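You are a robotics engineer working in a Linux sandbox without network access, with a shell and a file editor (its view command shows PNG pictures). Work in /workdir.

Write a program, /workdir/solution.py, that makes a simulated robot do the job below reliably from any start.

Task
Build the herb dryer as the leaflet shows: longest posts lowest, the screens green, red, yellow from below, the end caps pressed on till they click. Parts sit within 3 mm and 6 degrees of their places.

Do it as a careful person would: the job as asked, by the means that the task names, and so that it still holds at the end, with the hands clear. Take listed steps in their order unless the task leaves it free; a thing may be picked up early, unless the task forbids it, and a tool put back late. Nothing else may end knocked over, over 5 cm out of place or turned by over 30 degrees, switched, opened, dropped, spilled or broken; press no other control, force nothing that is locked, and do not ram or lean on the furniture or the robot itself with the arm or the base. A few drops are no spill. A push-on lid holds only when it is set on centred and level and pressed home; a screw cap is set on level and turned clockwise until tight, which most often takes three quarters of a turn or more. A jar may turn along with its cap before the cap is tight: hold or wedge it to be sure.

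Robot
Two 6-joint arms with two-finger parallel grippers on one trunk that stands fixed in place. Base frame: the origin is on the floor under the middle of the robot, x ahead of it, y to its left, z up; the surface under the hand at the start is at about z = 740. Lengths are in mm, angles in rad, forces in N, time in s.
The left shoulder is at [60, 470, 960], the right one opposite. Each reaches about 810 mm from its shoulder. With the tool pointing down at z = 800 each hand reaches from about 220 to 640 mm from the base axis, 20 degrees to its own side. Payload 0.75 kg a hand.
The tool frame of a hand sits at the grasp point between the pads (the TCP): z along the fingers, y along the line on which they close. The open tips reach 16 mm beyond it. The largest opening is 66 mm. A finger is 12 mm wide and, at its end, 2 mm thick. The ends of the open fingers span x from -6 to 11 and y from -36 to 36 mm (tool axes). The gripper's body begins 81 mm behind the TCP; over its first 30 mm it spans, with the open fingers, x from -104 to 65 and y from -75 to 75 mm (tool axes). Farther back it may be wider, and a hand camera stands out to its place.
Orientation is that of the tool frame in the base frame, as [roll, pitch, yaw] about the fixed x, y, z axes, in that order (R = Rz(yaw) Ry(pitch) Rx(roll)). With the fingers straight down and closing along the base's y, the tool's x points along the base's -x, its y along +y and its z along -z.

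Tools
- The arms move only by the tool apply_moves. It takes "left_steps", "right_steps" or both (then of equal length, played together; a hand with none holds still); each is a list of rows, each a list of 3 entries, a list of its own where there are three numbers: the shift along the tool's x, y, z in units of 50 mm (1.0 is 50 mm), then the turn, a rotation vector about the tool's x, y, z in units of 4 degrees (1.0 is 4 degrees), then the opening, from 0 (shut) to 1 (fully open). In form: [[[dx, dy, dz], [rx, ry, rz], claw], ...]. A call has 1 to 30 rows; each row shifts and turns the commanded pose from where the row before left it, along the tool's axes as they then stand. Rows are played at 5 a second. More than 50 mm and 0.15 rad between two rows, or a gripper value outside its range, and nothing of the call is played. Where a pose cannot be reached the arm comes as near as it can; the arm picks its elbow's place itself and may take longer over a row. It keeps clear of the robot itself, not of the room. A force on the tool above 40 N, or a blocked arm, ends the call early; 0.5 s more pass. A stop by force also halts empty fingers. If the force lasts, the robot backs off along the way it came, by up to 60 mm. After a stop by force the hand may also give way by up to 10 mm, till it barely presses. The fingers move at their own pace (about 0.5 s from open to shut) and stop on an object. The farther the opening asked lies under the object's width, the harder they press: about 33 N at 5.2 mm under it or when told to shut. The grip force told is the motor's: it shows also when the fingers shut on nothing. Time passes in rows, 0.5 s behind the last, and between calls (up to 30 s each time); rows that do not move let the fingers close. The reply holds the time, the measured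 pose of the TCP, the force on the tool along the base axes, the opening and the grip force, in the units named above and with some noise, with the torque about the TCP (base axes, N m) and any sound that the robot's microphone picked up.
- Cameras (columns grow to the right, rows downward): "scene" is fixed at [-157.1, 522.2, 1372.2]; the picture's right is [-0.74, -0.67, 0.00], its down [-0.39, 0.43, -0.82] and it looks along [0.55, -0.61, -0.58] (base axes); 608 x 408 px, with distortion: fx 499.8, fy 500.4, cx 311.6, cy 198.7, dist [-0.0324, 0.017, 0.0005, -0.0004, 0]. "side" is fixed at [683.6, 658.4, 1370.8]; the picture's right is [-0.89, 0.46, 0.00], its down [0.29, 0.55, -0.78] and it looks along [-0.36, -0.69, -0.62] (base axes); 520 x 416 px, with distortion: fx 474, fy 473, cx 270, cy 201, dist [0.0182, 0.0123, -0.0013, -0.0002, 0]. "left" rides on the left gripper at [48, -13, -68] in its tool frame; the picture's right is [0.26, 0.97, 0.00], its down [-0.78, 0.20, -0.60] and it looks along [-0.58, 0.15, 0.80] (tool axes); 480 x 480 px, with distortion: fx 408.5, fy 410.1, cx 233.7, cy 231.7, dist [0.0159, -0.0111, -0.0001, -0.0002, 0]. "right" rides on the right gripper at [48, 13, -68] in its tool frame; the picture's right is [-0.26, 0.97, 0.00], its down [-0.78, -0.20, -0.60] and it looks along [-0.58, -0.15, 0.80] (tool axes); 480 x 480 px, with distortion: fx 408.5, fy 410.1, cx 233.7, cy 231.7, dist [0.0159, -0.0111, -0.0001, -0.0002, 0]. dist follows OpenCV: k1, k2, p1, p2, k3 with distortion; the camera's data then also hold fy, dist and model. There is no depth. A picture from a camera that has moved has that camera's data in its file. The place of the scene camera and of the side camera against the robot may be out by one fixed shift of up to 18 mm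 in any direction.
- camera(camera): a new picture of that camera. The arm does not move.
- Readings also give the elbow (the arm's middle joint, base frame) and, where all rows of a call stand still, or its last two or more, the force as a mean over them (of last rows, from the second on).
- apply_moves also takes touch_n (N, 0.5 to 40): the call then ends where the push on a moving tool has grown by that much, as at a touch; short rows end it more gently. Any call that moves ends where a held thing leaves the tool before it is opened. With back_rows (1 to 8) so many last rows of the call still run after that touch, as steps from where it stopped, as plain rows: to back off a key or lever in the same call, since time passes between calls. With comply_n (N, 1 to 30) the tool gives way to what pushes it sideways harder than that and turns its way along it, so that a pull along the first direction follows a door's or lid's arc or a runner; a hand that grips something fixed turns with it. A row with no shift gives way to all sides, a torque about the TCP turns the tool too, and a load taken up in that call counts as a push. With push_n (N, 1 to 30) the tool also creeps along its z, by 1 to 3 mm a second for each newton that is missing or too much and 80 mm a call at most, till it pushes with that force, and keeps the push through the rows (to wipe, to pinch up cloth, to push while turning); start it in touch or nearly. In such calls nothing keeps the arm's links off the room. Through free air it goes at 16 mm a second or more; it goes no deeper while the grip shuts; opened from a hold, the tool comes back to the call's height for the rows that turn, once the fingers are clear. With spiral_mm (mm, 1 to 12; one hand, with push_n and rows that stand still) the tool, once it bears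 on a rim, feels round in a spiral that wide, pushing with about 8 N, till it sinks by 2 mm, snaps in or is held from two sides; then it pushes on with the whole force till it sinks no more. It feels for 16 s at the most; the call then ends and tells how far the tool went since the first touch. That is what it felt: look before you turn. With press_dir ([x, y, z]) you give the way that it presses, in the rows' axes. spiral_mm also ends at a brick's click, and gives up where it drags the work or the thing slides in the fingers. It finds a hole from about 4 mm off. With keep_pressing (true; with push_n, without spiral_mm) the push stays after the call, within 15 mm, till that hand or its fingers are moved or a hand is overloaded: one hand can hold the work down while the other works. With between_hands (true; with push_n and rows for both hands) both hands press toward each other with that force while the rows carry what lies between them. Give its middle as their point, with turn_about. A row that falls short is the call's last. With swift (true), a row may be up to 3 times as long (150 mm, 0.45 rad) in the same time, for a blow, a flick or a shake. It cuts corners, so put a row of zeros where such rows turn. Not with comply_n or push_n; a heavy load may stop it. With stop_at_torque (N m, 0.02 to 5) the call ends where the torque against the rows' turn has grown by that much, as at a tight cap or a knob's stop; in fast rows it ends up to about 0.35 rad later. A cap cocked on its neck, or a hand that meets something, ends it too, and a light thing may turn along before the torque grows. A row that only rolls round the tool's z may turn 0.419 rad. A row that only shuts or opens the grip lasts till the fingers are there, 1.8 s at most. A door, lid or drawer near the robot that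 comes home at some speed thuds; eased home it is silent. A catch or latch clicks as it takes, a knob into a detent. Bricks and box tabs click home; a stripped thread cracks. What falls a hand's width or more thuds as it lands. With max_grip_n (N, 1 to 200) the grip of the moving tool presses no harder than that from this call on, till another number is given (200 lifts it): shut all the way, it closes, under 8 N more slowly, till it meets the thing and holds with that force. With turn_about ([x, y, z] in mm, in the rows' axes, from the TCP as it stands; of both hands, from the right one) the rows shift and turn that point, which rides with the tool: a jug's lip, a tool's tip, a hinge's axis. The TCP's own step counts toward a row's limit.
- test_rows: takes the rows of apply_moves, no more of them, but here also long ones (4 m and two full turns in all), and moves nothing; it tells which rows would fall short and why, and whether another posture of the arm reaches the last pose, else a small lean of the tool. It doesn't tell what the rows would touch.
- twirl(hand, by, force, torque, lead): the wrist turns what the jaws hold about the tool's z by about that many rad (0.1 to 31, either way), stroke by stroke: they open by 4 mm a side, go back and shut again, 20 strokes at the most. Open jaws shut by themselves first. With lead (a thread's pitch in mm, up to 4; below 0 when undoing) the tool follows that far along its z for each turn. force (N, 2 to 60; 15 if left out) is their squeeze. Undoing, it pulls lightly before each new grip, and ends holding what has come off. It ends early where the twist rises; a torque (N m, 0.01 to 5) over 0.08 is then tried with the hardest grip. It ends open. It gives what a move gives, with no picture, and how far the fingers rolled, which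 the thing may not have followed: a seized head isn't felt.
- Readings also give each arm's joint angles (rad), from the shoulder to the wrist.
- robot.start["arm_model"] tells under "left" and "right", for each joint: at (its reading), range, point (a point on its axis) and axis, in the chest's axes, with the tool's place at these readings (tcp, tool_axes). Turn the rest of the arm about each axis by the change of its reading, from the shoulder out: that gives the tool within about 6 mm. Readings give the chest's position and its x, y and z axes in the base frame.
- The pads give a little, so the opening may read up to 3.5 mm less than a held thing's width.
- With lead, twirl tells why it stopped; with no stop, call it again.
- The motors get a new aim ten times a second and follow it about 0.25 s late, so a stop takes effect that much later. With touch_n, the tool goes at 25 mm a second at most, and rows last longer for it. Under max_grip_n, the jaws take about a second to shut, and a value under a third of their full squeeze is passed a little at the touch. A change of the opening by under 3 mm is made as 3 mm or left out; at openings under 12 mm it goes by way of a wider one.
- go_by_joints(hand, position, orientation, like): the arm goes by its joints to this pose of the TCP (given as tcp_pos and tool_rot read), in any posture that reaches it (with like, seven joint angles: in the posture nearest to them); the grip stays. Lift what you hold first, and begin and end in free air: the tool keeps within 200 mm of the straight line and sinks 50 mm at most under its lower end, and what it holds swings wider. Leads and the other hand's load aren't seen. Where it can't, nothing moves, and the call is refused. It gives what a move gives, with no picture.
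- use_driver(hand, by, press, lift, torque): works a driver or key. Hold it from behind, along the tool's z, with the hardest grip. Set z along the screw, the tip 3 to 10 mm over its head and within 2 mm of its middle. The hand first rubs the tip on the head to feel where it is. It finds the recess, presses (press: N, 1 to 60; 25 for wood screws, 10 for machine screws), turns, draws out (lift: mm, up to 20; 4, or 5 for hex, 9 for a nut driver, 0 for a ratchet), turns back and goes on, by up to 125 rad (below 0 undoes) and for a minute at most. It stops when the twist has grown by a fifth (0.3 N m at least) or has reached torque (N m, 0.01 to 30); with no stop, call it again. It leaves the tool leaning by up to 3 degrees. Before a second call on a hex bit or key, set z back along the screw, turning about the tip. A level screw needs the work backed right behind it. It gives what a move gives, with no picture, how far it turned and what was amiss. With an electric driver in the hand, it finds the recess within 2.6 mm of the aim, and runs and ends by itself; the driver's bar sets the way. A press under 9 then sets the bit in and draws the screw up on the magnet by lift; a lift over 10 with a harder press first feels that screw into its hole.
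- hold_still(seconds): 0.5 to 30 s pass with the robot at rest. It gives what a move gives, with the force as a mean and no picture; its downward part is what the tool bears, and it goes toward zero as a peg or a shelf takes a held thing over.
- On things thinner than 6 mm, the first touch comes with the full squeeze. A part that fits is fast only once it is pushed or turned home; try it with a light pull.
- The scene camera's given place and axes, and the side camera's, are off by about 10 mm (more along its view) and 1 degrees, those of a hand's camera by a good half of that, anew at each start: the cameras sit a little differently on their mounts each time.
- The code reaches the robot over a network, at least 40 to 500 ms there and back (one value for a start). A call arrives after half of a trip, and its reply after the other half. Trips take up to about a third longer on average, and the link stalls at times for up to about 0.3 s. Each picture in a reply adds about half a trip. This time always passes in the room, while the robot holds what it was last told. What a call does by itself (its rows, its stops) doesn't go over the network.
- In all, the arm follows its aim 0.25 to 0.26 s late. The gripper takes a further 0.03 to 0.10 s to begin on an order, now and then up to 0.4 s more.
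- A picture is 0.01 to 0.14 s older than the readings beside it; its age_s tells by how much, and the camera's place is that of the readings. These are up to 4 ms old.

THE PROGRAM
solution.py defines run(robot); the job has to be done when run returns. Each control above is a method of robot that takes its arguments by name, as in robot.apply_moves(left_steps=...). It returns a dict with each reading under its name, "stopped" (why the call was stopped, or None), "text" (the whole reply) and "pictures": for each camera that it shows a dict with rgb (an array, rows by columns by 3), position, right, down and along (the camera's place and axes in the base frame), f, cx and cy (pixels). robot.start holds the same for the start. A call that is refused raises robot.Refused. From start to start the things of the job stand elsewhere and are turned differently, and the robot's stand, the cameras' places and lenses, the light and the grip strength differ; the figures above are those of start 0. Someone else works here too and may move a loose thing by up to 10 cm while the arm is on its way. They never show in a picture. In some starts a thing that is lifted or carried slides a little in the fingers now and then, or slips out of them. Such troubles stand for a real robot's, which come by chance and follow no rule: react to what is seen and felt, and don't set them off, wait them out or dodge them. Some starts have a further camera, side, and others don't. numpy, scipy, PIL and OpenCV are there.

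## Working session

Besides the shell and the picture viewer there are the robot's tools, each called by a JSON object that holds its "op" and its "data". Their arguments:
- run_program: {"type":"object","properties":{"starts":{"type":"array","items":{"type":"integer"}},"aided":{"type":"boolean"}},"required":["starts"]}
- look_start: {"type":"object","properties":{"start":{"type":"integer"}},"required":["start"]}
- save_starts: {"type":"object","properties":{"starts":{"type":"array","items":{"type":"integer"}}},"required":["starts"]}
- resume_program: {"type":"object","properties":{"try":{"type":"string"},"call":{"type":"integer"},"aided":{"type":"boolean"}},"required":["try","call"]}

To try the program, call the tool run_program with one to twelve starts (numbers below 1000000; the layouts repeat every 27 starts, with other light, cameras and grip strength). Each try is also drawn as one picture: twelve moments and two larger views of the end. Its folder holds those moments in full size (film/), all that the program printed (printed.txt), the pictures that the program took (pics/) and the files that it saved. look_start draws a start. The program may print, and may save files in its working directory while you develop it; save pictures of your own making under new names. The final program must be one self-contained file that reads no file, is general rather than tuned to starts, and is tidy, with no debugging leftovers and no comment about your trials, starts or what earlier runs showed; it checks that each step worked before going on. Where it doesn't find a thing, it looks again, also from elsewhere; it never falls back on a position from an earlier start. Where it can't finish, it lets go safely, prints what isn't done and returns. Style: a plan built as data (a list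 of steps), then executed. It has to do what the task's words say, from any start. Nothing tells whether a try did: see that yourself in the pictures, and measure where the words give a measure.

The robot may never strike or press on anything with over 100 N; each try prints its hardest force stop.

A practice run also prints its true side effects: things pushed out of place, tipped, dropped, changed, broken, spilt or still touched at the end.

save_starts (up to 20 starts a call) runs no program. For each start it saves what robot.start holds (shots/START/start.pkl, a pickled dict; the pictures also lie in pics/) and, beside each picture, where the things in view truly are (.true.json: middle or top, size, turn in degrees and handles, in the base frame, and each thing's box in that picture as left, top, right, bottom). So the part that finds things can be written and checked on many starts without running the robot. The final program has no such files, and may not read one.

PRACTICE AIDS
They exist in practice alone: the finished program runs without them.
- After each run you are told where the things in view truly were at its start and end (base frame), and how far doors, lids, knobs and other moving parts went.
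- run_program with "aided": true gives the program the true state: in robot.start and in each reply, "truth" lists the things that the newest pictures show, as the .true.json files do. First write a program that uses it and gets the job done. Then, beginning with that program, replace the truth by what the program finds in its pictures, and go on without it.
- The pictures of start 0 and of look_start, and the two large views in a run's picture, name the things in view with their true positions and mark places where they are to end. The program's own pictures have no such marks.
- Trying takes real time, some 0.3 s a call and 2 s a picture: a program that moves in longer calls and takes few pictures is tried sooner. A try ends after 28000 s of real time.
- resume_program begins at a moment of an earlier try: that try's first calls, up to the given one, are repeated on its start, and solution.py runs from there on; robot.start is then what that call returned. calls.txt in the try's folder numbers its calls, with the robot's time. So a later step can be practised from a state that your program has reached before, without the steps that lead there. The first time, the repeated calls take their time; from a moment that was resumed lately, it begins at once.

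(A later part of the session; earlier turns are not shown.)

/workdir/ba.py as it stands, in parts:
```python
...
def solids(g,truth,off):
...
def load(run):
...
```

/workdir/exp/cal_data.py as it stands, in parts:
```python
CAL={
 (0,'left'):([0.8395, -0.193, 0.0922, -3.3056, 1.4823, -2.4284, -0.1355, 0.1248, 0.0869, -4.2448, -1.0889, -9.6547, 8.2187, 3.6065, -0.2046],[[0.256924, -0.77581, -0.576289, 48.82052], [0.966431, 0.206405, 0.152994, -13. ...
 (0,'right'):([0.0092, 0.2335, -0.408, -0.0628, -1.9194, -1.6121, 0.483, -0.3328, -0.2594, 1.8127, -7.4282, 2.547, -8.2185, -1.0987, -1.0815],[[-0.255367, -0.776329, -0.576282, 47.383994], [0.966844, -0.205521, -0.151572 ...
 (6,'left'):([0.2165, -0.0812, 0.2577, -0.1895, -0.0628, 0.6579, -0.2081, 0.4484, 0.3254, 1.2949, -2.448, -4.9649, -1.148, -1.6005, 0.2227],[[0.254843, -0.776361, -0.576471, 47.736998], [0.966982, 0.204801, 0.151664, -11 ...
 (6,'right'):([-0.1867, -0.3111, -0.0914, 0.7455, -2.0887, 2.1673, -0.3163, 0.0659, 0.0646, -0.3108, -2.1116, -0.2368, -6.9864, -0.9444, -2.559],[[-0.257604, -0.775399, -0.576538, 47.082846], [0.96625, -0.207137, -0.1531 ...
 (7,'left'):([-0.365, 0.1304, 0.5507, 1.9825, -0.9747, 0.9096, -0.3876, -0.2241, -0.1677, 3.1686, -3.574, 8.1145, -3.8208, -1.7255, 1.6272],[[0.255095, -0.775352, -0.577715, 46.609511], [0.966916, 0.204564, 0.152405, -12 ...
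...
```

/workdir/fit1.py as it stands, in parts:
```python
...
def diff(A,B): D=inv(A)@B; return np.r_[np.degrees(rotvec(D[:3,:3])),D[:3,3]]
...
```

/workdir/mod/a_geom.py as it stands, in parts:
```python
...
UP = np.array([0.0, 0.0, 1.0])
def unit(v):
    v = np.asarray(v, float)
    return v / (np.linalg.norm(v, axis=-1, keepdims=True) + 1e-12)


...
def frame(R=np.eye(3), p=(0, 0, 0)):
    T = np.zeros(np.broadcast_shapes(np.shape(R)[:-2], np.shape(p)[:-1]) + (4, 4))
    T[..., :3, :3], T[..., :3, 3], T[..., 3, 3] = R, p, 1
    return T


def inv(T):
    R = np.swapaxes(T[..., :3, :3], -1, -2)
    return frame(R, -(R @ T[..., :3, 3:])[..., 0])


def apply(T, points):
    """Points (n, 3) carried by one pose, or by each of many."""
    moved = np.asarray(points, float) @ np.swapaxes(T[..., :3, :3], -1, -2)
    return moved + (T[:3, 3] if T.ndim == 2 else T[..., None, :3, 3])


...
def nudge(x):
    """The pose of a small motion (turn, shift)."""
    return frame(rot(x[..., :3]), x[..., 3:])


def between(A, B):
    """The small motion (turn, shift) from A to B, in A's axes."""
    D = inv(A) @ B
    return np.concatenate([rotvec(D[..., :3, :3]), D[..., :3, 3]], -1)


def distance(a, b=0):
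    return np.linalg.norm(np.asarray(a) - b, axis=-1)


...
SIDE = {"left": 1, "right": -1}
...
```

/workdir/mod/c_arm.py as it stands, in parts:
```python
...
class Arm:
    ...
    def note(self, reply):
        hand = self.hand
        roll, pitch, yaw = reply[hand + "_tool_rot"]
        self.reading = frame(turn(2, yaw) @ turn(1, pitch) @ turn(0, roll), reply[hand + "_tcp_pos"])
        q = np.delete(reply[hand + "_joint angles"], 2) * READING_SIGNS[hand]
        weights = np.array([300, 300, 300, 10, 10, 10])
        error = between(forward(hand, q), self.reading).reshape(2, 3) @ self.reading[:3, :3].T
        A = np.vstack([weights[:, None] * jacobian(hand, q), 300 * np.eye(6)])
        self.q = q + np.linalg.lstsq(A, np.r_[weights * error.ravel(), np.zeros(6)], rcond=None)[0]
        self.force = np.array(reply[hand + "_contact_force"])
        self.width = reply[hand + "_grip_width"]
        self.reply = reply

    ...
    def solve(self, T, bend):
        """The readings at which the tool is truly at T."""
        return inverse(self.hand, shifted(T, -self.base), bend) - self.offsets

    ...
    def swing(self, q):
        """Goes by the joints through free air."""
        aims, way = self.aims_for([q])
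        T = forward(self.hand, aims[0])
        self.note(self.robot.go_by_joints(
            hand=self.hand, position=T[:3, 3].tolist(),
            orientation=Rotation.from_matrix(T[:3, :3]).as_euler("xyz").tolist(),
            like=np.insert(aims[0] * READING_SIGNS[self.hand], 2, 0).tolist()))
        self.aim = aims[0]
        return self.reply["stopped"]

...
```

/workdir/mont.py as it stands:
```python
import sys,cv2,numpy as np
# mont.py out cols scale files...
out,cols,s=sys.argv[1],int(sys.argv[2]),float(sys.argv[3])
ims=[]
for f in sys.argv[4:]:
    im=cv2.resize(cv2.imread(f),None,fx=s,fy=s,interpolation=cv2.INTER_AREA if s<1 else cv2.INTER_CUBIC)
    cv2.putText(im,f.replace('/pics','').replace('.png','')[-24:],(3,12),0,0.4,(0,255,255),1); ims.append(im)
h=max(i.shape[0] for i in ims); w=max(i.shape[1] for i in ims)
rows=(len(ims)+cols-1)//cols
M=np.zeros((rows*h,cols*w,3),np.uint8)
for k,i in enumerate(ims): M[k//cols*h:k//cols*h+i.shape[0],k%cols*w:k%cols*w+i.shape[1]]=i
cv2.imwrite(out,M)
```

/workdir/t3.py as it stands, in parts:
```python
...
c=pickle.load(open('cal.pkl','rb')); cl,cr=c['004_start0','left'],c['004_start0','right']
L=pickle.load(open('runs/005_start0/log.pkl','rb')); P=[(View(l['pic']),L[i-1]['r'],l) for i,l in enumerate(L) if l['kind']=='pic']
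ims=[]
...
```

{"op": "run_program", "data": {"starts": [0,6,7,23], "aided": true}}

```text
start 0: the program crashed; ended at 25 s after 24 calls; force stops 0; side effects: none; picture: runs/007_start0/film.png
truly, at the start (base frame, mm): long post middle [540.0, 88.0, 794.0], turned -90.0 degrees; long post middle [460.0, -220.0, 794.0], turned -90.0 degrees; long post middle [380.0, 140.0, 794.0], turned -90.0 degrees; long post middle [460.0, -168.0, 794.0], turned -90.0 degrees; green drying screen middle [360.0, 265.0, 769.0], turned -90.0 degrees; medium post middle [623.0, -251.0, 775.0], turned 136.0 degrees; medium post middle [273.0, 245.0, 787.0], turned 19.0 degrees; medium post middle [300.0, -233.0, 787.0], turned 107.0 degrees; medium post middle [375.0, 75.0, 787.0], turned 112.0 degrees; red drying screen middle [510.0, -345.0, 769.0], turned -90.0 degrees; short post middle [408.0, -191.0, 784.0], turned -51.0 degrees; short post middle [276.0, 169.0, 784.0], turned -69.0 degrees; short post middle [292.0, -116.0, 784.0], turned 159.0 degrees; short post middle [425.0, 114.0, 784.0], turned 81.0 degrees; yellow drying screen middle [510.0, 265.0, 769.0], turned -90.0 degrees; muslin cover middle [360.0, -345.0, 773.0], turned -90.0 degrees
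truly, at the end (base frame, mm): long post middle [680.0, -6.0, 750.0], turned -1.0 degrees; long post middle [460.0, -220.0, 794.0], turned -90.0 degrees; long post middle [380.0, 140.0, 794.0], turned -90.0 degrees; long post middle [460.0, -168.0, 794.0], turned -90.0 degrees; green drying screen middle [360.0, 265.0, 769.0], turned -90.0 degrees; medium post middle [623.0, -251.0, 775.0], turned 136.0 degrees; medium post middle [273.0, 245.0, 787.0], turned 19.0 degrees; medium post middle [300.0, -233.0, 787.0], turned 107.0 degrees; medium post middle [375.0, 75.0, 787.0], turned 112.0 degrees; red drying screen middle [510.0, -345.0, 769.0], turned -90.0 degrees; short post middle [408.0, -191.0, 784.0], turned -51.0 degrees; short post middle [276.0, 169.0, 784.0], turned -69.0 degrees; short post middle [292.0, -116.0, 784.0], turned 159.0 degrees; short post middle [425.0, 114.0, 784.0], turned 81.0 degrees; yellow drying screen middle [510.0, 265.0, 769.0], turned -90.0 degrees; muslin cover middle [360.0, -345.0, 773.0], turned -90.0 degrees
left cost 4.9 [540.  88. 752.] tilt 20 flip 1.0 [ 1.2  0.  50.8] 38.0 [-0.7, 0.87, 1.11, 0.05, 0.79, 0.06] [-0.8, 0.9, 0.99, 0.02, 0.89, 0.15]
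   swing 2.0 s
   pick [ 0.  -0.5 -0.3] rot [-0.  -0.1  0.1]
   width 18.4 moved [ 0.3 -0.2 -0.1] [-0.5  1.6  5.6]
   held [538.0, 88.0, 910.0] 4 predicted [538.2  88.9 909.5] 18.5
   hover [ 0.1 -0.6  0.2] [-0.  -0.5 -0.9] rot [ 0.3 -0.3  0.2]
   z 7 [ 0.9 -1.5 11.5] [-9.2  8.  -0.3] None []
   z 3 [ 2.1 -3.  10.7] [ 7.1 -6.9 12. ] None []
   z -1 [ 2.8 -3.7 10.3] [ 5.6 -5.7 13.2] None []
   z -5 [ 2.5 -4.  10.3] [ 1.9 -2.9 13.9] None []
   opened, moved [ -4.8   4.9 -15.3]
Traceback (most recent call last):
  File "solution.py", line 555, in run
    a.go(shifted(a.pose(), UP * 90)); r = robot.camera(camera=a.hand)
    ~~~~^^^^^^^^^^^^^^^^^^^^^^^^^^^^
  File "solution.py", line 384, in go
    return self.follow(self.line(T, step), **options)
           ~~~~~~~~~~~^^^^^^^^^^^^^^^^^^^^^^^^^^^^^^^
  File "solution.py", line 365, in follow
    stopped = self.play(aims, **options)
  File "solution.py", line 358, in play
    self.note(self.robot.apply_moves(**{self.hand + "_steps": rows}, **options))
              ~~~~~~~~~~~~~~~~~~~~~~^^^^^^^^^^^^^^^^^^^^^^^^^^^^^^^^^^^^^^^^^^^
  File "solution.py", line 484, in call
    r = getattr(s.robot, name)(**k); LOG.append((name, k, r)); return r
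Refused: row 1 steps farther than a row can; nothing moved

start 6: the program crashed; ended at 26 s after 27 calls; force stops 0; side effects: none; picture: runs/007_start6/film.png
truly, at the start (base frame, mm): long post middle [640.0, 138.0, 794.0], turned -90.0 degrees; long post middle [560.0, -170.0, 794.0], turned -90.0 degrees; long post middle [480.0, 190.0, 794.0], turned -90.0 degrees; long post middle [560.0, -118.0, 794.0], turned -90.0 degrees; green drying screen middle [460.0, 315.0, 769.0], turned -90.0 degrees; medium post middle [748.0, -304.0, 750.0], turned -82.0 degrees; medium post middle [352.0, 108.0, 775.0], turned 174.0 degrees; medium post middle [726.0, -205.0, 775.0], turned 159.0 degrees; medium post middle [402.0, 208.0, 787.0], turned -4.0 degrees; red drying screen middle [610.0, -295.0, 769.0], turned -90.0 degrees; short post middle [693.0, -140.0, 784.0], turned -40.0 degrees; short post middle [718.0, 242.0, 772.0], turned 140.0 degrees; short post middle [392.0, -182.0, 784.0], turned 46.0 degrees; short post middle [597.0, 202.0, 784.0], turned 100.0 degrees; yellow drying screen middle [610.0, 315.0, 769.0], turned -90.0 degrees; muslin cover middle [460.0, -295.0, 773.0], turned -90.0 degrees
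truly, at the end (base frame, mm): long post middle [666.0, 71.0, 768.0], turned -103.0 degrees; long post middle [560.0, -170.0, 794.0], turned -90.0 degrees; long post middle [480.0, 190.0, 794.0], turned -90.0 degrees; long post middle [560.0, -118.0, 794.0], turned -90.0 degrees; green drying screen middle [460.0, 315.0, 769.0], turned -90.0 degrees; medium post middle [748.0, -304.0, 750.0], turned -82.0 degrees; medium post middle [352.0, 108.0, 775.0], turned 174.0 degrees; medium post middle [726.0, -205.0, 775.0], turned 159.0 degrees; medium post middle [402.0, 208.0, 787.0], turned -4.0 degrees; red drying screen middle [610.0, -295.0, 769.0], turned -90.0 degrees; short post middle [693.0, -140.0, 784.0], turned -40.0 degrees; short post middle [718.0, 242.0, 772.0], turned 140.0 degrees; short post middle [392.0, -182.0, 784.0], turned 46.0 degrees; short post middle [597.0, 202.0, 784.0], turned 100.0 degrees; yellow drying screen middle [610.0, 315.0, 769.0], turned -90.0 degrees; muslin cover middle [460.0, -295.0, 773.0], turned -90.0 degrees
left cost 5.1 [640. 138. 752.] tilt 30 flip 1.0 [ 0.   0.  50.9] 38.0 [-0.52, 1.0, 0.89, -0.0, 0.72, -0.0] [-0.61, 0.99, 0.86, -0.06, 0.78, 0.12]
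   swing 2.2 s
   pick [0.9 1.3 0.4] [ 0.3  0.5 -2.1] [-1.6 -0.8 -0.6] rot [0.  0.5 0.1]
   width 18.5 moved [ 1.3 -0.8  1.2] [ 6.5 -3.4 -0.1]
   held [640.0, 138.0, 907.0] 2 predicted [639.1 137.2 905.9] 18.5
   hover [-0.4  0.4 -2. ] [-1.1  0.2 -2.3] [-0.5 -0.1  1.5] rot [ 0.1 -0.1 -0.1]
   z 7 [ 2.1 -0.8 12.1] [ 0.3 -0.8  2.1] None []
   z 3 [ 2.2 -0.8 11. ] [ 1.7 -0.8  4.2] None []
   z -1 [ 2.9 -1.2 10.9] [-11.    8.    7.3] None []
   z -5 [ 3.8 -1.9 10.5] [-1.8  1.9 10.1] None []
   opened, moved [ 1.  -0.5  0.6]
Traceback (most recent call last):
  File "solution.py", line 555, in run
    a.go(shifted(a.pose(), UP * 90)); r = robot.camera(camera=a.hand)
    ~~~~^^^^^^^^^^^^^^^^^^^^^^^^^^^^
  File "solution.py", line 384, in go
    return self.follow(self.line(T, step), **options)
           ~~~~~~~~~~~^^^^^^^^^^^^^^^^^^^^^^^^^^^^^^^
  File "solution.py", line 365, in follow
    stopped = self.play(aims, **options)
  File "solution.py", line 358, in play
    self.note(self.robot.apply_moves(**{self.hand + "_steps": rows}, **options))
              ~~~~~~~~~~~~~~~~~~~~~~^^^^^^^^^^^^^^^^^^^^^^^^^^^^^^^^^^^^^^^^^^^
  File "solution.py", line 484, in call
    r = getattr(s.robot, name)(**k); LOG.append((name, k, r)); return r
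Refused: row 1 steps farther than a row can; nothing moved

start 7: the program crashed; ended at 39 s after 27 calls; force stops 0; side effects: none; picture: runs/007_start7/film.png
truly, at the start (base frame, mm): long post middle [540.0, 38.0, 794.0], turned -90.0 degrees; long post middle [460.0, -270.0, 794.0], turned -90.0 degrees; long post middle [380.0, 90.0, 794.0], turned -90.0 degrees; long post middle [460.0, -218.0, 794.0], turned -90.0 degrees; green drying screen middle [360.0, 215.0, 769.0], turned -90.0 degrees; medium post middle [625.0, -337.0, 775.0], turned 126.0 degrees; medium post middle [266.0, 119.0, 787.0], turned -100.0 degrees; medium post middle [617.0, -278.0, 775.0], turned -50.0 degrees; medium post middle [596.0, 124.0, 787.0], turned 115.0 degrees; red drying screen middle [510.0, -395.0, 769.0], turned -90.0 degrees; short post middle [637.0, -235.0, 772.0], turned -146.0 degrees; short post middle [319.0, 80.0, 784.0], turned 59.0 degrees; short post middle [308.0, -214.0, 784.0], turned 162.0 degrees; short post middle [305.0, 40.0, 784.0], turned -165.0 degrees; yellow drying screen middle [510.0, 215.0, 769.0], turned -90.0 degrees; muslin cover middle [360.0, -395.0, 773.0], turned -90.0 degrees
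truly, at the end (base frame, mm): long post middle [562.0, -45.0, 768.0], turned -117.0 degrees; long post middle [460.0, -270.0, 794.0], turned -90.0 degrees; long post middle [380.0, 90.0, 794.0], turned -90.0 degrees; long post middle [460.0, -218.0, 794.0], turned -90.0 degrees; green drying screen middle [360.0, 215.0, 769.0], turned -90.0 degrees; medium post middle [625.0, -337.0, 775.0], turned 126.0 degrees; medium post middle [266.0, 119.0, 787.0], turned -100.0 degrees; medium post middle [617.0, -278.0, 775.0], turned -50.0 degrees; medium post middle [596.0, 124.0, 787.0], turned 115.0 degrees; red drying screen middle [510.0, -395.0, 769.0], turned -90.0 degrees; short post middle [637.0, -235.0, 772.0], turned -146.0 degrees; short post middle [319.0, 80.0, 784.0], turned 59.0 degrees; short post middle [308.0, -214.0, 784.0], turned 162.0 degrees; yellow drying screen middle [510.0, 215.0, 769.0], turned -90.0 degrees; muslin cover middle [360.0, -395.0, 773.0], turned -90.0 degrees; end cap middle [330.0, -64.0, 762.0], turned -90.0 degrees
left cost 5.0 [540.  38. 752.] tilt 30 flip 1.0 [ 0.   0.  50.9] 38.0 [-0.73, 0.91, 1.07, -0.01, 0.65, -0.07] [-0.81, 0.95, 0.92, -0.08, 0.75, 0.06]
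   swing 2.5 s
   pick [-0.  -0.5  0.3] rot [ 0.  -0.1 -0.1]
   width 18.2 moved [ 0.5 -0.5 -0.9] [ 3.5 -1.4  7. ]
   held [539.0, 41.0, 908.0] 3 predicted [538.9  41.2 908. ] 18.5
   hover [ 0.6 -0.8  2.3] [1.6 0.7 0.7] [-1.8 -1.4 -0.3] [-1.9 -1.4 -0.4] [1.8 0.2 2.4] rot [-0.  -0.3 -0.1]
   z 7 [ 2.5 -1.5 11.3] [ 3.6 -2.3  7.9] None []
   z 3 [ 3.1 -2.2 11.1] [ 2.7 -1.4  7.8] None []
   z -1 [ 3.5 -3.1 10.8] [ 2.1 -1.9  9.2] None []
   z -5 [ 4.6 -4.2 10.6] [ 2.6 -0.6 10.8] None []
   opened, moved [ -3.7   3.5 -17.5]
Traceback (most recent call last):
  File "solution.py", line 555, in run
    a.go(shifted(a.pose(), UP * 90)); r = robot.camera(camera=a.hand)
    ~~~~^^^^^^^^^^^^^^^^^^^^^^^^^^^^
  File "solution.py", line 384, in go
    return self.follow(self.line(T, step), **options)
           ~~~~~~~~~~~^^^^^^^^^^^^^^^^^^^^^^^^^^^^^^^
  File "solution.py", line 365, in follow
    stopped = self.play(aims, **options)
  File "solution.py", line 358, in play
    self.note(self.robot.apply_moves(**{self.hand + "_steps": rows}, **options))
              ~~~~~~~~~~~~~~~~~~~~~~^^^^^^^^^^^^^^^^^^^^^^^^^^^^^^^^^^^^^^^^^^^
  File "solution.py", line 484, in call
    r = getattr(s.robot, name)(**k); LOG.append((name, k, r)); return r
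Refused: row 1 steps farther than a row can; nothing moved

start 23: the program crashed; ended at 20 s after 21 calls; force stops 0; side effects: dr post00 is still touched; picture: runs/007_start23/film.png
truly, at the start (base frame, mm): long post middle [590.0, -12.0, 794.0], turned -90.0 degrees; long post middle [510.0, -320.0, 794.0], turned -90.0 degrees; long post middle [430.0, 40.0, 794.0], turned -90.0 degrees; long post middle [510.0, -268.0, 794.0], turned -90.0 degrees; green drying screen middle [410.0, 165.0, 769.0], turned -90.0 degrees; medium post middle [652.0, -465.0, 787.0], turned -55.0 degrees; medium post middle [644.0, 6.0, 787.0], turned 109.0 degrees; medium post middle [357.0, -328.0, 787.0], turned 102.0 degrees; medium post middle [651.0, 137.0, 787.0], turned 58.0 degrees; red drying screen middle [560.0, -445.0, 769.0], turned -90.0 degrees; short post middle [343.0, -225.0, 784.0], turned -62.0 degrees; short post middle [325.0, 182.0, 784.0], turned -7.0 degrees; short post middle [648.0, -286.0, 784.0], turned 141.0 degrees; short post middle [669.0, -37.0, 772.0], turned 38.0 degrees; yellow drying screen middle [560.0, 165.0, 769.0], turned -90.0 degrees; muslin cover middle [410.0, -445.0, 773.0], turned -90.0 degrees
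truly, at the end (base frame, mm): long post middle [558.0, -71.0, 825.0], turned -103.0 degrees; long post middle [510.0, -320.0, 794.0], turned -90.0 degrees; long post middle [430.0, 40.0, 794.0], turned -90.0 degrees; long post middle [510.0, -268.0, 794.0], turned -90.0 degrees; green drying screen middle [410.0, 165.0, 769.0], turned -90.0 degrees; medium post middle [652.0, -465.0, 787.0], turned -55.0 degrees; medium post middle [644.0, 6.0, 787.0], turned 109.0 degrees; medium post middle [357.0, -328.0, 787.0], turned 103.0 degrees; medium post middle [651.0, 137.0, 787.0], turned 58.0 degrees; red drying screen middle [560.0, -445.0, 769.0], turned -90.0 degrees; short post middle [343.0, -225.0, 784.0], turned -62.0 degrees; short post middle [325.0, 182.0, 784.0], turned -7.0 degrees; short post middle [648.0, -286.0, 784.0], turned 141.0 degrees; short post middle [669.0, -37.0, 772.0], turned 38.0 degrees; yellow drying screen middle [560.0, 165.0, 769.0], turned -90.0 degrees; muslin cover middle [410.0, -445.0, 773.0], turned -90.0 degrees
left cost 5.9 [590. -12. 752.] tilt 50 flip 1.0 [-2.3  0.  50.5] 38.0 [-0.75, 1.04, 0.98, 0.17, 0.25, -0.22] [-0.82, 1.09, 0.82, -0.12, 0.36, 0.12]
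   swing 2.0 s
   pick [-1.6 -0.4 -1.7] [ 1.9 -0.4  2. ] [ 0.6 -0.5  1.2] rot [-0.1 -0.   0.2]
   width 18.5 moved [-0.3  0.5 -0.9] [ 7.3 -7.4 -0.1]
   held [588.0, -13.0, 908.0] 3 predicted [588.8 -12.3 907.5] 18.5
   hover [-0.4  0.7  0.6] [-0.5 -0.3 -0.9] [-0.1 -0.2 -0.5] rot [-0.  0. -0.]
Traceback (most recent call last):
  File "solution.py", line 552, in run
    a.follow([a.solve_near(shifted(T2, UP * z))], free=False); print('   z', z, a.pose()[:3, 3] - T2[:3, 3], a.force, a.reply['stopped'], a.reply['text'].split('chest axes')[-1].split('\n')[1:])
    ~~~~~~~~^^^^^^^^^^^^^^^^^^^^^^^^^^^^^^^^^^^^^^^^^^^^^^^^^
  File "solution.py", line 365, in follow
    stopped = self.play(aims, **options)
  File "solution.py", line 358, in play
    self.note(self.robot.apply_moves(**{self.hand + "_steps": rows}, **options))
              ~~~~~~~~~~~~~~~~~~~~~~^^^^^^^^^^^^^^^^^^^^^^^^^^^^^^^^^^^^^^^^^^^
  File "solution.py", line 484, in call
    r = getattr(s.robot, name)(**k); LOG.append((name, k, r)); return r
Refused: row 1 steps farther than a row can; nothing moved
```

```bash
cd /workdir; ls runs/007_start0/pics runs/007_start6/pics | grep png | tr '\n' ' '; python mont.py v/a.png 4 0.9 $(ls runs/007_start0/pics/*left.png | tail -4) $(ls runs/007_start6/pics/*left.png | tail -4); python - <<'E'
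import pickle
for s in (0,7):
  L=pickle.load(open(f'runs/007_start{s}/log.pkl','rb'))
  for n,k,r in L:
    if n=='camera':
        for t in r['truth']:
            if t['tilt'] or 'cap' in t['name']: print(s,t)
E
```

```text
000_left.png 000_right.png 000_scene.png 000_side.png 007_left.png 013_left.png 018_left.png 026_left.png 000_left.png 000_right.png 000_scene.png 000_side.png 007_left.png 015_left.png 019_left.png 028_left.png 0 {'name': 'long post', 'centre': [538.0, 88.0, 910.0], 'size': [20.0, 20.0, 84.0], 'yaw': -92.0, 'tilt': 4, 'foot_top_z': [867.0, 953.0]}
0 {'name': 'long post', 'centre': [506.0, 28.0, 835.0], 'size': [20.0, 20.0, 84.0], 'yaw': -102.0, 'tilt': 5, 'foot_top_z': [792.0, 878.0]}
0 {'name': 'long post', 'centre': [508.0, 25.0, 824.0], 'size': [20.0, 20.0, 84.0], 'yaw': -104.0, 'tilt': 1, 'foot_top_z': [782.0, 866.0]}
7 {'name': 'long post', 'centre': [539.0, 41.0, 908.0], 'size': [20.0, 20.0, 84.0], 'yaw': -92.0, 'tilt': 3, 'foot_top_z': [866.0, 951.0]}
7 {'name': 'long post', 'centre': [507.0, -19.0, 833.0], 'size': [20.0, 20.0, 84.0], 'yaw': -102.0, 'tilt': 4, 'foot_top_z': [790.0, 876.0]}
7 {'name': 'long post', 'centre': [514.0, -24.0, 824.0], 'size': [20.0, 20.0, 84.0], 'yaw': -105.0, 'tilt': 3, 'foot_top_z': [781.0, 866.0]}
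```

View /workdir/v/a.png

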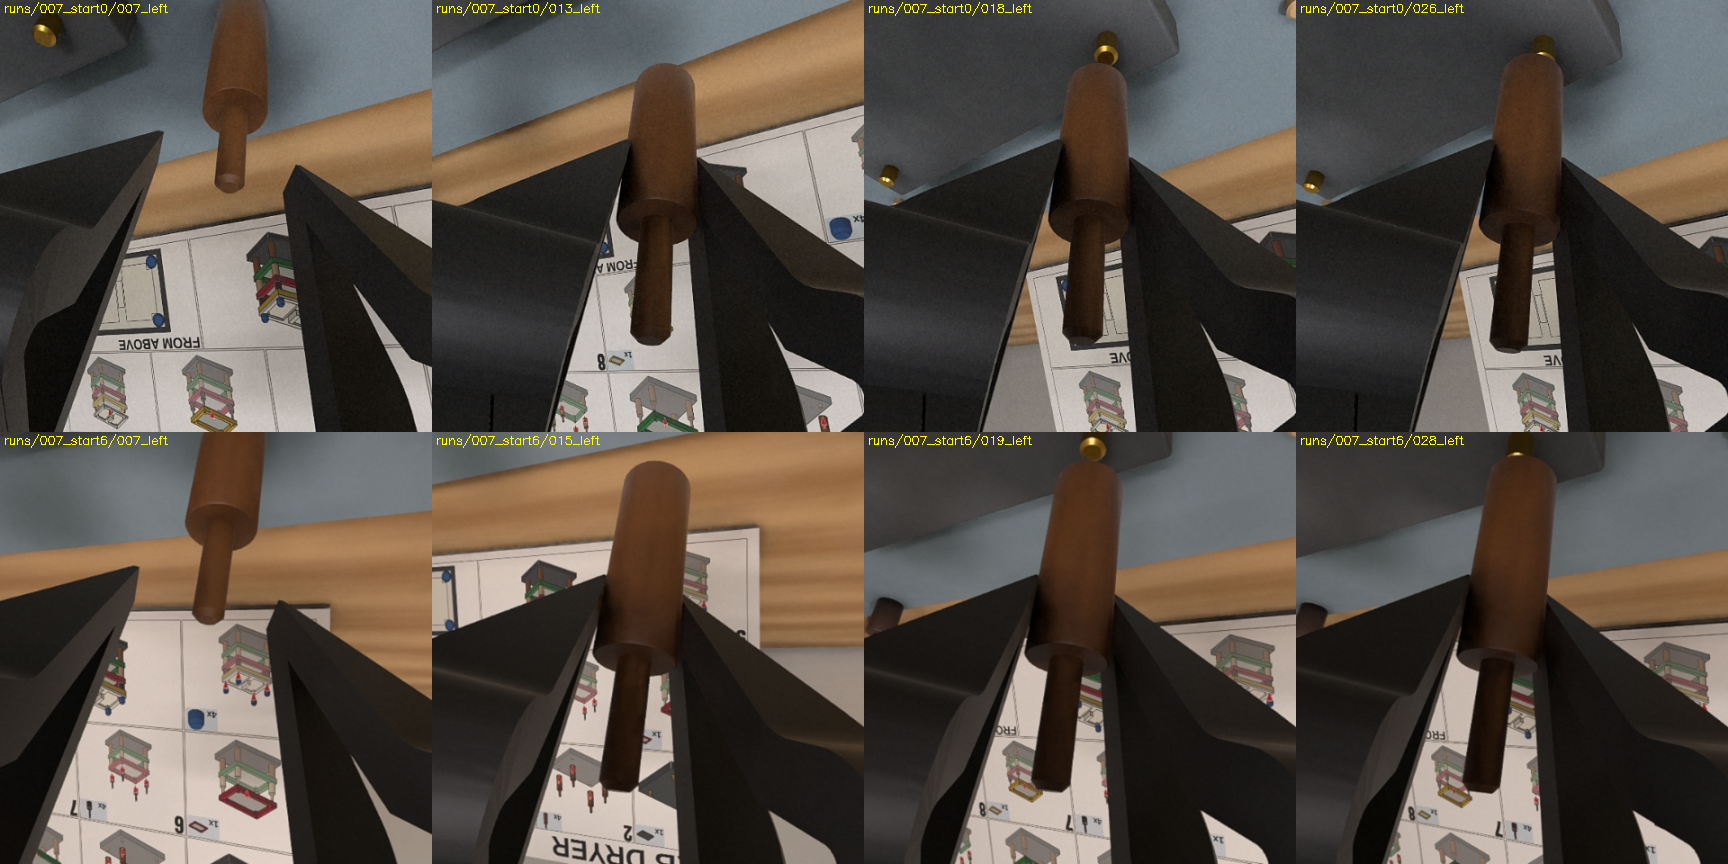

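```bash
cd /workdir; python - <<'E'
import cv2,numpy as np
P='runs/005_start0/pics/'
ims=[]
for f in ('006_left','011_left','018_left'):
    im=cv2.imread(P+f+'.png')[100:480]; im=(255*(im/255.)**0.5).astype(np.uint8); im=cv2.resize(im,None,fx=1.4,fy=1.4,interpolation=cv2.INTER_CUBIC); ims.append(im)
cv2.imwrite('v/a.png',np.hstack(ims))
E
```

```text
(no output)
```

View /workdir/v/a.png

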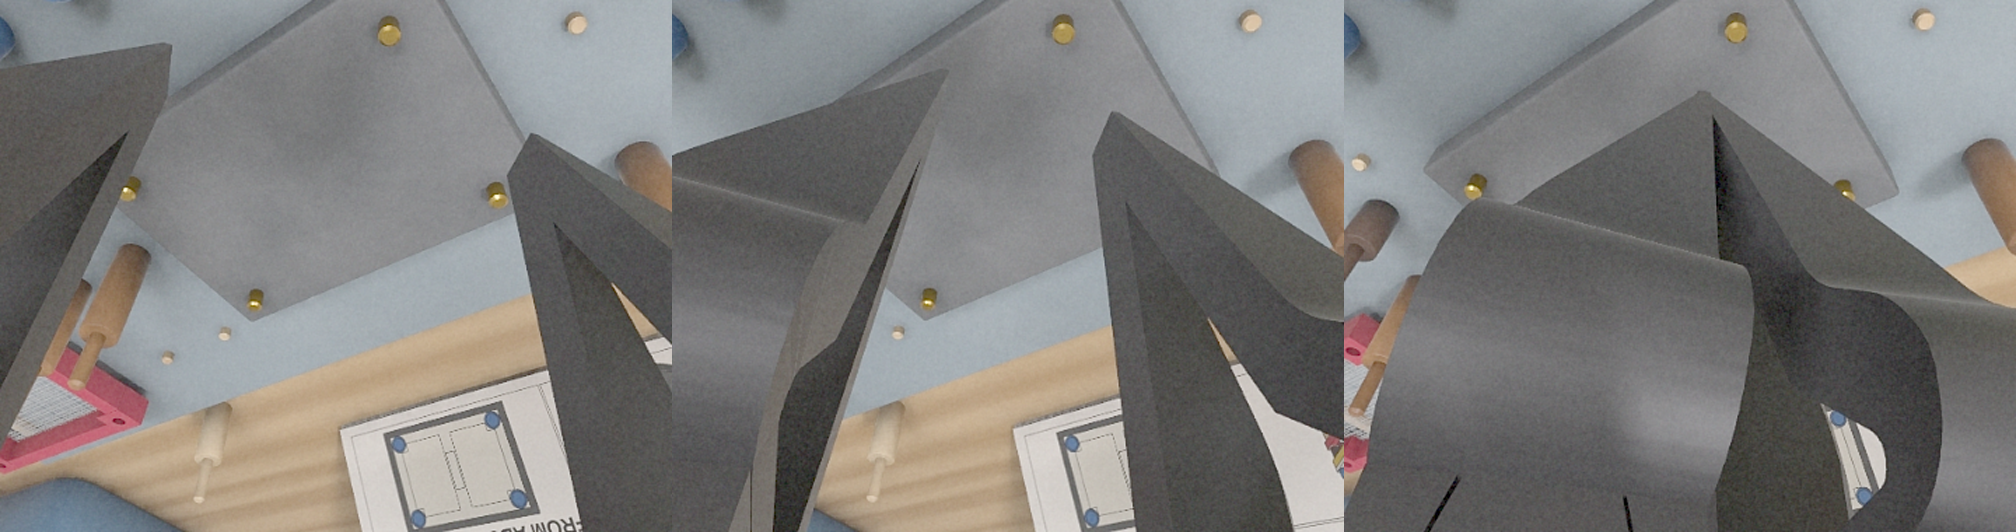

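```bash
cd /workdir; cat > mod/d_vision.py <<'E'


# ---------------------------------------------------------------- pictures and model outlines

Outline = namedtuple("Outline", "points tangents")
Fit = namedtuple("Fit", "pose share seen information")


def joined(outlines):
    return Outline(*(np.vstack(column) for column in zip(*outlines)))


def carried(T, outline):
    return Outline(apply(T, outline.points), outline.tangents @ T[:3, :3].T)


def chosen(outline, which):
    return Outline(outline.points[which], outline.tangents[which])


def edge(a, b, step):
    a, b = np.array(a, float), np.array(b, float)
    count = max(int(distance(a, b) / step + 0.5), 1)
    return Outline(a + (np.arange(count)[:, None] + 0.5) / count * (b - a), np.tile(unit(b - a), (count, 1)))


def arc(radius, z, angles, at=(0, 0, 0)):
    c, s = np.cos(angles), np.sin(angles)
    return Outline(np.c_[radius * c, radius * s, z + 0 * c] + at, np.c_[-s, c, 0 * c])


def ring_angles(radius, step):
    count = max(8, int(2 * np.pi * radius / step))
    return (np.arange(count) + 0.5) * 2 * np.pi / count


def rectangle(a, b, z, step):
    corners = [(a, b, z), (-a, b, z), (-a, -b, z), (a, -b, z)]
    return [edge(p, q, step) for p, q in zip(corners, corners[1:] + corners[:1])]


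def turned_outline(profile, eye, step):
    """The silhouette and the sharp rims of a solid of revolution, as seen from `eye`."""
    away, facing = np.hypot(eye[0], eye[1]) + 1e-9, np.arctan2(eye[1], eye[0])
    slopes, parts = np.diff(profile, axis=0), []
    for (r, z), (dr, dz) in zip(profile, slopes):
        cosine = (r + dr / dz * (eye[2] - z)) / away if dz > 0 else 1
        if abs(cosine) < 1:
            for angle in facing + np.arccos(cosine) * np.array([1, -1]):
                out = np.array([np.cos(angle), np.sin(angle), 0])
                parts.append(edge(r * out + z * UP, (r + dr) * out + (z + dz) * UP, step))
    for (r, z), below, above in zip(profile[1:], slopes, slopes[1:]):
        angles = ring_angles(r, step)
        lower, upper = (dz * (away * np.cos(angles) - r) > dr * (eye[2] - z) for dr, dz in (below, above))
        if below[0] * above[1] > below[1] * above[0]:
            parts.append(arc(r, z, facing + angles[(lower | upper) if below @ above == 0 else (lower != upper)]))
    return joined(parts)


def hidden(eye, points, solids):
    """Which points lie behind one of the solids."""
    behind = np.zeros(len(points), bool)
    for solid in solids:
        T, half = inv(solid.pose), solid.half - 0.3
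        start = apply(T, eye)
        ray = apply(T, points) - start + 1e-9
        ends = (np.array([-half, half])[:, None] - start) / ray
        enter, leave = ends.min(0), ends.max(0)
        if solid.round:
            square = (ray[:, :2] ** 2).sum(1)
            middle = -(ray[:, :2] @ start[:2]) / square
            spread = np.sqrt(np.maximum(middle ** 2 - (start[:2] @ start[:2] - half[0] ** 2) / square, 0))
            enter[:, :2], leave[:, :2] = (middle - spread)[:, None], (middle + spread)[:, None]
        behind |= np.maximum(enter.max(1), 0) < np.minimum(leave.min(1), 1)
    return behind


class View:
    """A picture without its distortion, with the camera's pose and the pixels that no finger hides."""

    def __init__(self, picture):
        self.focal = np.array([picture["f"], picture.get("fy", picture["f"])])
        self.centre = np.array([picture["cx"], picture["cy"]])
        self.size = np.array(picture["rgb"].shape[1::-1])
        K = np.array([[self.focal[0], 0, self.centre[0]], [0, self.focal[1], self.centre[1]], [0, 0, 1]])
        lens = np.array(picture.get("dist", np.zeros(5)), float)
        grid = cv2.initUndistortRectifyMap(K, lens, None, K, tuple(self.size.tolist()), cv2.CV_32FC1)
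        image = cv2.remap(picture["rgb"].astype(np.float32), *grid, cv2.INTER_CUBIC, borderMode=cv2.BORDER_REPLICATE)
        self.image = cv2.GaussianBlur(image, (0, 0), 0.7)
        u, _, vt = np.linalg.svd(np.c_[picture["right"], picture["down"], picture["along"]])
        self.told = self.pose = frame(u @ vt, picture["position"])
        self.free = np.ones(image.shape[:2], bool)
        self.fields = {}

    def pixels(self, points):
        """Where points in the camera's axes show."""
        return points[..., :2] / np.maximum(points[..., 2:], 1) * self.focal + self.centre

    def shows(self, pixels):
        index = np.clip(np.round(pixels), 0, self.size - 1).astype(int)
        return ((pixels > 3) & (pixels < self.size - 4)).all(-1) & self.free[index[..., 1], index[..., 0]]

    def sample(self, pixels):
        flat = pixels.astype(np.float32).reshape(len(pixels), -1, 2)
        found = cv2.remap(self.image, flat, None, cv2.INTER_LINEAR, borderMode=cv2.BORDER_REPLICATE)
        return found.reshape(pixels.shape[:-1] + (3,))

    def field(self, blur):
        """Edge strength (0 to 1) with twice the edge's direction as its phase, spread over `blur` pixels."""
        if blur not in self.fields:
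            smooth = cv2.GaussianBlur(self.image, (0, 0), 0.8)
            gx, gy = (cv2.Sobel(smooth, cv2.CV_32F, dx, 1 - dx) / 8 for dx in (1, 0))
            square = ((gy - 1j * gx) ** 2).sum(2)
            strength = np.sqrt(np.abs(square))
            sharp = np.maximum(strength - 0.7 * cv2.GaussianBlur(np.minimum(strength, 5), (0, 0), 4), 0)
            field = square / (strength ** 2 + 1e-6) * sharp / (sharp + 1.5) * self.free
            gain = np.hypot(1, blur / 2)
            self.fields[blur] = gain * (cv2.GaussianBlur(field.real, (0, 0), blur)
                                        + 1j * cv2.GaussianBlur(field.imag, (0, 0), blur))
        return self.fields[blur]

    def edges(self, pixels, normals, reach):
        """Offset along each normal to the likeliest edge, and that edge's contrast."""
        steps = np.arange(-reach - 2, reach + 2.01, 0.5)
        across = pixels[:, None] + steps[:, None] * normals[:, None]
        along = normals[:, None, ::-1] * [-1, 1]
        profile = sum(self.sample(across + k * along) for k in (-1, 0, 1)) / 3
        slope, steps = distance(profile[:, 3:], profile[:, :-3]) / 1.5, (steps[3:] + steps[:-3]) / 2
        peaks = (slope[:, 1:-1] >= slope[:, :-2]) & (slope[:, 1:-1] > slope[:, 2:])
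        merit = peaks * np.sqrt(slope[:, 1:-1]) * np.exp(-0.5 * (steps[1:-1] / (0.8 * reach + 0.5)) ** 2)
        rows, best = np.arange(len(pixels)), merit.argmax(1) + 1
        before, peak, after = (slope[rows, best + k] for k in (-1, 0, 1))
        finer = np.clip(0.5 * (before - after) / np.minimum(before - 2 * peak + after, -1e-6), -0.5, 0.5)
        return steps[best] + 0.5 * finer, peak * peaks[rows, best - 1]

    def match(self, T, outline, blur):
        """For many poses in the camera's axes: the outline's summed edge response and its length in view."""
        field, (width, height) = self.field(blur), self.size
        K = np.array([[self.focal[0], 0, self.centre[0]], [0, self.focal[1], self.centre[1]], [0, 0, 1]])
        points = np.c_[outline.points, np.ones(len(outline.points))].T.astype(np.float32)
        tangents = outline.tangents.T.astype(np.float32)
        sums, lengths, chunk = np.zeros(len(T)), np.zeros(len(T)), 40000 // points.shape[1] + 1
        for i in range(0, len(T), chunk):
            P = (K @ T[i:i + chunk, :3]).astype(np.float32).transpose(1, 0, 2).reshape(-1, 4)
            x, y, z = (P @ points).reshape(3, -1, points.shape[1])
            dx, dy, dz = (P[:, :3] @ tangents).reshape(3, -1, points.shape[1])
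            z = np.maximum(z, 1)
            u, v = x / z, y / z
            way = ((dx - u * dz) + 1j * (dy - v * dz)) / np.float32(self.focal[0])
            inside = (u > 2) & (u < width - 3) & (v > 2) & (v < height - 3)
            index = np.where(inside, (v + 0.5).astype(np.int32) * width + (u + 0.5).astype(np.int32), 0)
            length = np.abs(way) * (inside & self.free.take(index))
            response = (field.take(index) * np.conj(way * way)).real / (np.abs(way) ** 2 + 1e-6)
            sums[i:i + chunk], lengths[i:i + chunk] = (response * length).sum(1), length.sum(1)
        return sums, lengths

    def align(self, outline_from, T, spread, reaches, start=None):
        """Fits a model's pose in the camera's axes to the edges; it is expected within `spread` of T."""
        prior, expected, T = np.diag(np.asarray(spread, float) ** -2), T, T if start is None else start
        for reach in reaches:
            points, tangents = outline_from(inv(T)[:3, 3])
            seen = apply(T, points)
            pixels = self.pixels(seen)
            way = (self.pixels(seen + 0.01 * tangents @ T[:3, :3].T) - pixels) * 100
            keep = self.shows(pixels) & (seen[:, 2] > 25)
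            if keep.sum() < 6:
                return Fit(T, 0.0, 0.0, 0 * prior)
            points, seen, pixels, way = points[keep], seen[keep], pixels[keep], way[keep]
            length = distance(way) * seen[:, 2] / self.focal[0]
            normals = unit(way[:, ::-1] * [1, -1])
            offsets, contrast = self.edges(pixels, normals, reach)
            scaled = normals * self.focal / seen[:, 2:]
            gradient = np.c_[scaled, -(scaled * seen[:, :2]).sum(1) / seen[:, 2]] @ T[:3, :3]
            J, strayed = np.c_[np.cross(points, gradient), gradient], between(expected, T)
            trust, misses = 2 * np.minimum(length, 1) * np.minimum(contrast / 5, 1) ** 2, offsets
            for _ in range(5):
                weights = trust / (1 + (misses / (0.2 * reach + 0.1)) ** 2)
                information = J.T @ (weights[:, None] * J)
                change = np.linalg.solve(information + prior, J.T @ (weights * offsets) - prior @ strayed)
                misses = offsets - J @ change
            T = T @ nudge(change)
        self.last = pixels, misses, contrast, points
        hits = (np.abs(misses) < 1) * np.minimum(contrast / 3, 1)
        return Fit(T, (hits * length).sum() / length.sum(), length.sum(), information)
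E
cat > lib.py <<'E'
# offline helpers
import glob,pickle,json,time,sys
for f in sorted(glob.glob('/workdir/mod/*.py')): exec(compile(open(f).read(),f,'exec'))
np.set_printoptions(precision=2,suppress=True,linewidth=200)
def drawfit(v,s=1.5,gamma=0.7,last=None):
    im=(255*(np.clip(v.image,0,255)[...,::-1]/255)**gamma).astype(np.uint8); im[~v.free]=(im[~v.free]*0.6+[60,0,0]).astype(np.uint8)
    im=cv2.resize(im,None,fx=s,fy=s,interpolation=cv2.INTER_CUBIC)
    for l in (last or ([v.last] if hasattr(v,'last') else [])):
        for p,m,c in zip(*l[:3]): cv2.circle(im,tuple(np.round((p+.5)*s-.5).astype(int).tolist()),1,(0,255,0) if abs(m)<1 and c>2 else (0,0,255),-1)
    return im
def sheet(ims,cols,name='v/a.png'):
    h=max(i.shape[0] for i in ims); w=max(i.shape[1] for i in ims); M=np.zeros(((len(ims)+cols-1)//cols*h,cols*w,3),np.uint8)
    for k,i in enumerate(ims): M[k//cols*h:k//cols*h+i.shape[0],k%cols*w:k%cols*w+i.shape[1]]=i
    cv2.imwrite(name,M)
E
cat > fing.py <<'E'
from lib import *
exec(open('exp/cal_data.py').read())
D=[]
for st in (0,6,7,23):
    L=pickle.load(open(f'runs/004_start{st}/log.pkl','rb'))
    for h in SIDE:
        for l in [l for l in L if l['kind']=='pic' and l['h']==h][::6]: D.append(((st,h),66.,View(l['pic'])))
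L=pickle.load(open('runs/005_start0/log.pkl','rb'))
for i,l in enumerate(L):
    if l['kind']=='pic' and l['tag']=='finger':
        w=L[i-1]['r'][l['h']+'_grip_width']; print(l['claw'],w,end='; ')
        if l['claw']>0.1: D.append(((0,l['h']),w,View(l['pic'])))
keys=sorted({d[0] for d in D}); print()
# outer tip x,y ; outer back x,y (z=-8) ; inner tip y, x+ , x- ; inner back x,y (z=-40); tip z
p=np.array([9.,2,16.5,11,0,9,-1,-25,4.5,16])
def model(p,w):
    o=[]
    for s in (1,-1):
        f=lambda x,y,z:(x,s*(w/2+y),z)
        A=lambda a,b,n,lo,hi:(lambda e:chosen(e,slice(lo,hi)))(edge(a,b,distance(a,b)/n))
        o+=[A(f(p[0],p[1],p[9]),f(p[2],p[3],-8),20,1,None),A(f(p[5],p[4],p[9]),f(p[6],p[4],p[9]),8,1,7),A(f(p[6],p[4],p[9]),f(p[7],p[8],-40),30,1,None)]
    return joined(o)
dm=np.zeros((len(keys),6)); M0={k:np.array(CAL[k][2]) for k in keys}
def proj(p,dm,k,w,v):
    o=carried(inv(M0[k]@nudge(dm[keys.index(k)])),model(p,w)); uv=v.pixels(o.points); n=unit((v.pixels(o.points+.01*o.tangents)-uv)[:,::-1]*[1,-1]); return uv,n
for reach in (14,10,6,4,3,2,2):
    obs=[]
    for k,w,v in D:
        uv,n=proj(p,dm,k,w,v); e,c=v.edges(uv,n,reach); ok=v.shows(uv)&(c>4); obs.append((uv+e[:,None]*n,n,ok)); v.last=(uv,e,c*ok)
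    def res(x):
        pp,d=x[:10],x[10:].reshape(-1,6)
        r=[((proj(pp,d,k,w,v)[0]-t)*n).sum(1)*ok for (k,w,v),(t,n,ok) in zip(D,obs)]
        return np.r_[np.concatenate(r),(d/[.005,.005,.005,.7,.7,.7]).ravel()*.5,(pp[9]-16)*.3,(pp[0]-pp[5])*3]
    s=least_squares(res,np.r_[p,dm.ravel()],loss='soft_l1',f_scale=.1*reach,max_nfev=6,x_scale='jac'); p,dm=s.x[:10],s.x[10:].reshape(-1,6)
    print(reach,p,np.median(np.abs(s.fun[s.fun!=0])))
for k,d in zip(keys,dm): print(k,np.degrees(d[:3]),M0[k][:3,:3]@d[3:])
sheet([drawfit(D[i][2],1) for i in (0,6,12,-1,-3,-6)],3)
E
OMP_NUM_THREADS=1 python fing.py
```

```text
1 66.0; 0.7 46.0; 0.45 30.0; 0.3 20.0; 0.15 10.0; 0 0.0; 1 66.0; 0.7 46.0; 0.45 30.0; 0.3 20.0; 0.15 10.0; 0 0.0; 
14 [  8.8    3.29  15.29   9.63  -0.03   8.91  -0.42 -21.25   5.64  17.12] 0.9339245702484913
10 [  8.73   3.08  15.26   9.89  -0.08   8.78  -0.62 -21.25   5.62  16.94] 0.30689856644998753
6 [  9.16   2.1   14.38  11.93  -0.15   9.15  -0.6  -21.25   5.65  16.43] 0.08082578392110369
4 [  8.9    1.93  13.79  12.54  -0.15   8.9   -0.93 -21.4    5.62  16.19] 0.08146462796687605
3 [  8.61   1.91  13.47  12.51  -0.14   8.61  -1.22 -21.6    5.6   16.07] 0.08118656320979359
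2 [  8.59   1.91  13.45  12.5   -0.14   8.59  -1.24 -21.6    5.6   16.05] 0.0807635955807205
2 [  8.59   1.91  13.45  12.5   -0.14   8.59  -1.24 -21.6    5.6   16.06] 0.07987076894618725
(0, 'left') [-0.01  0.22 -0.14] [-1.45  1.2  -0.35]
(0, 'right') [ 0.01 -0.05 -0.07] [ 0.22 -0.82  0.29]
(6, 'left') [-0.02  0.18 -0.1 ] [ 0.04 -1.67 -0.66]
(6, 'right') [-0.18 -0.22  0.03] [0.42 0.06 0.08]
(7, 'left') [ 0.04  0.23 -0.24] [ 1.01 -1.15 -1.01]
(7, 'right') [-0.05 -0.36  0.27] [-0.39  0.98  0.31]
(23, 'left') [-0.19  0.4  -0.19] [-0.56  0.29 -1.08]
(23, 'right') [ 0.07 -0.23  0.11] [-0.54 -0.16  0.57]
```

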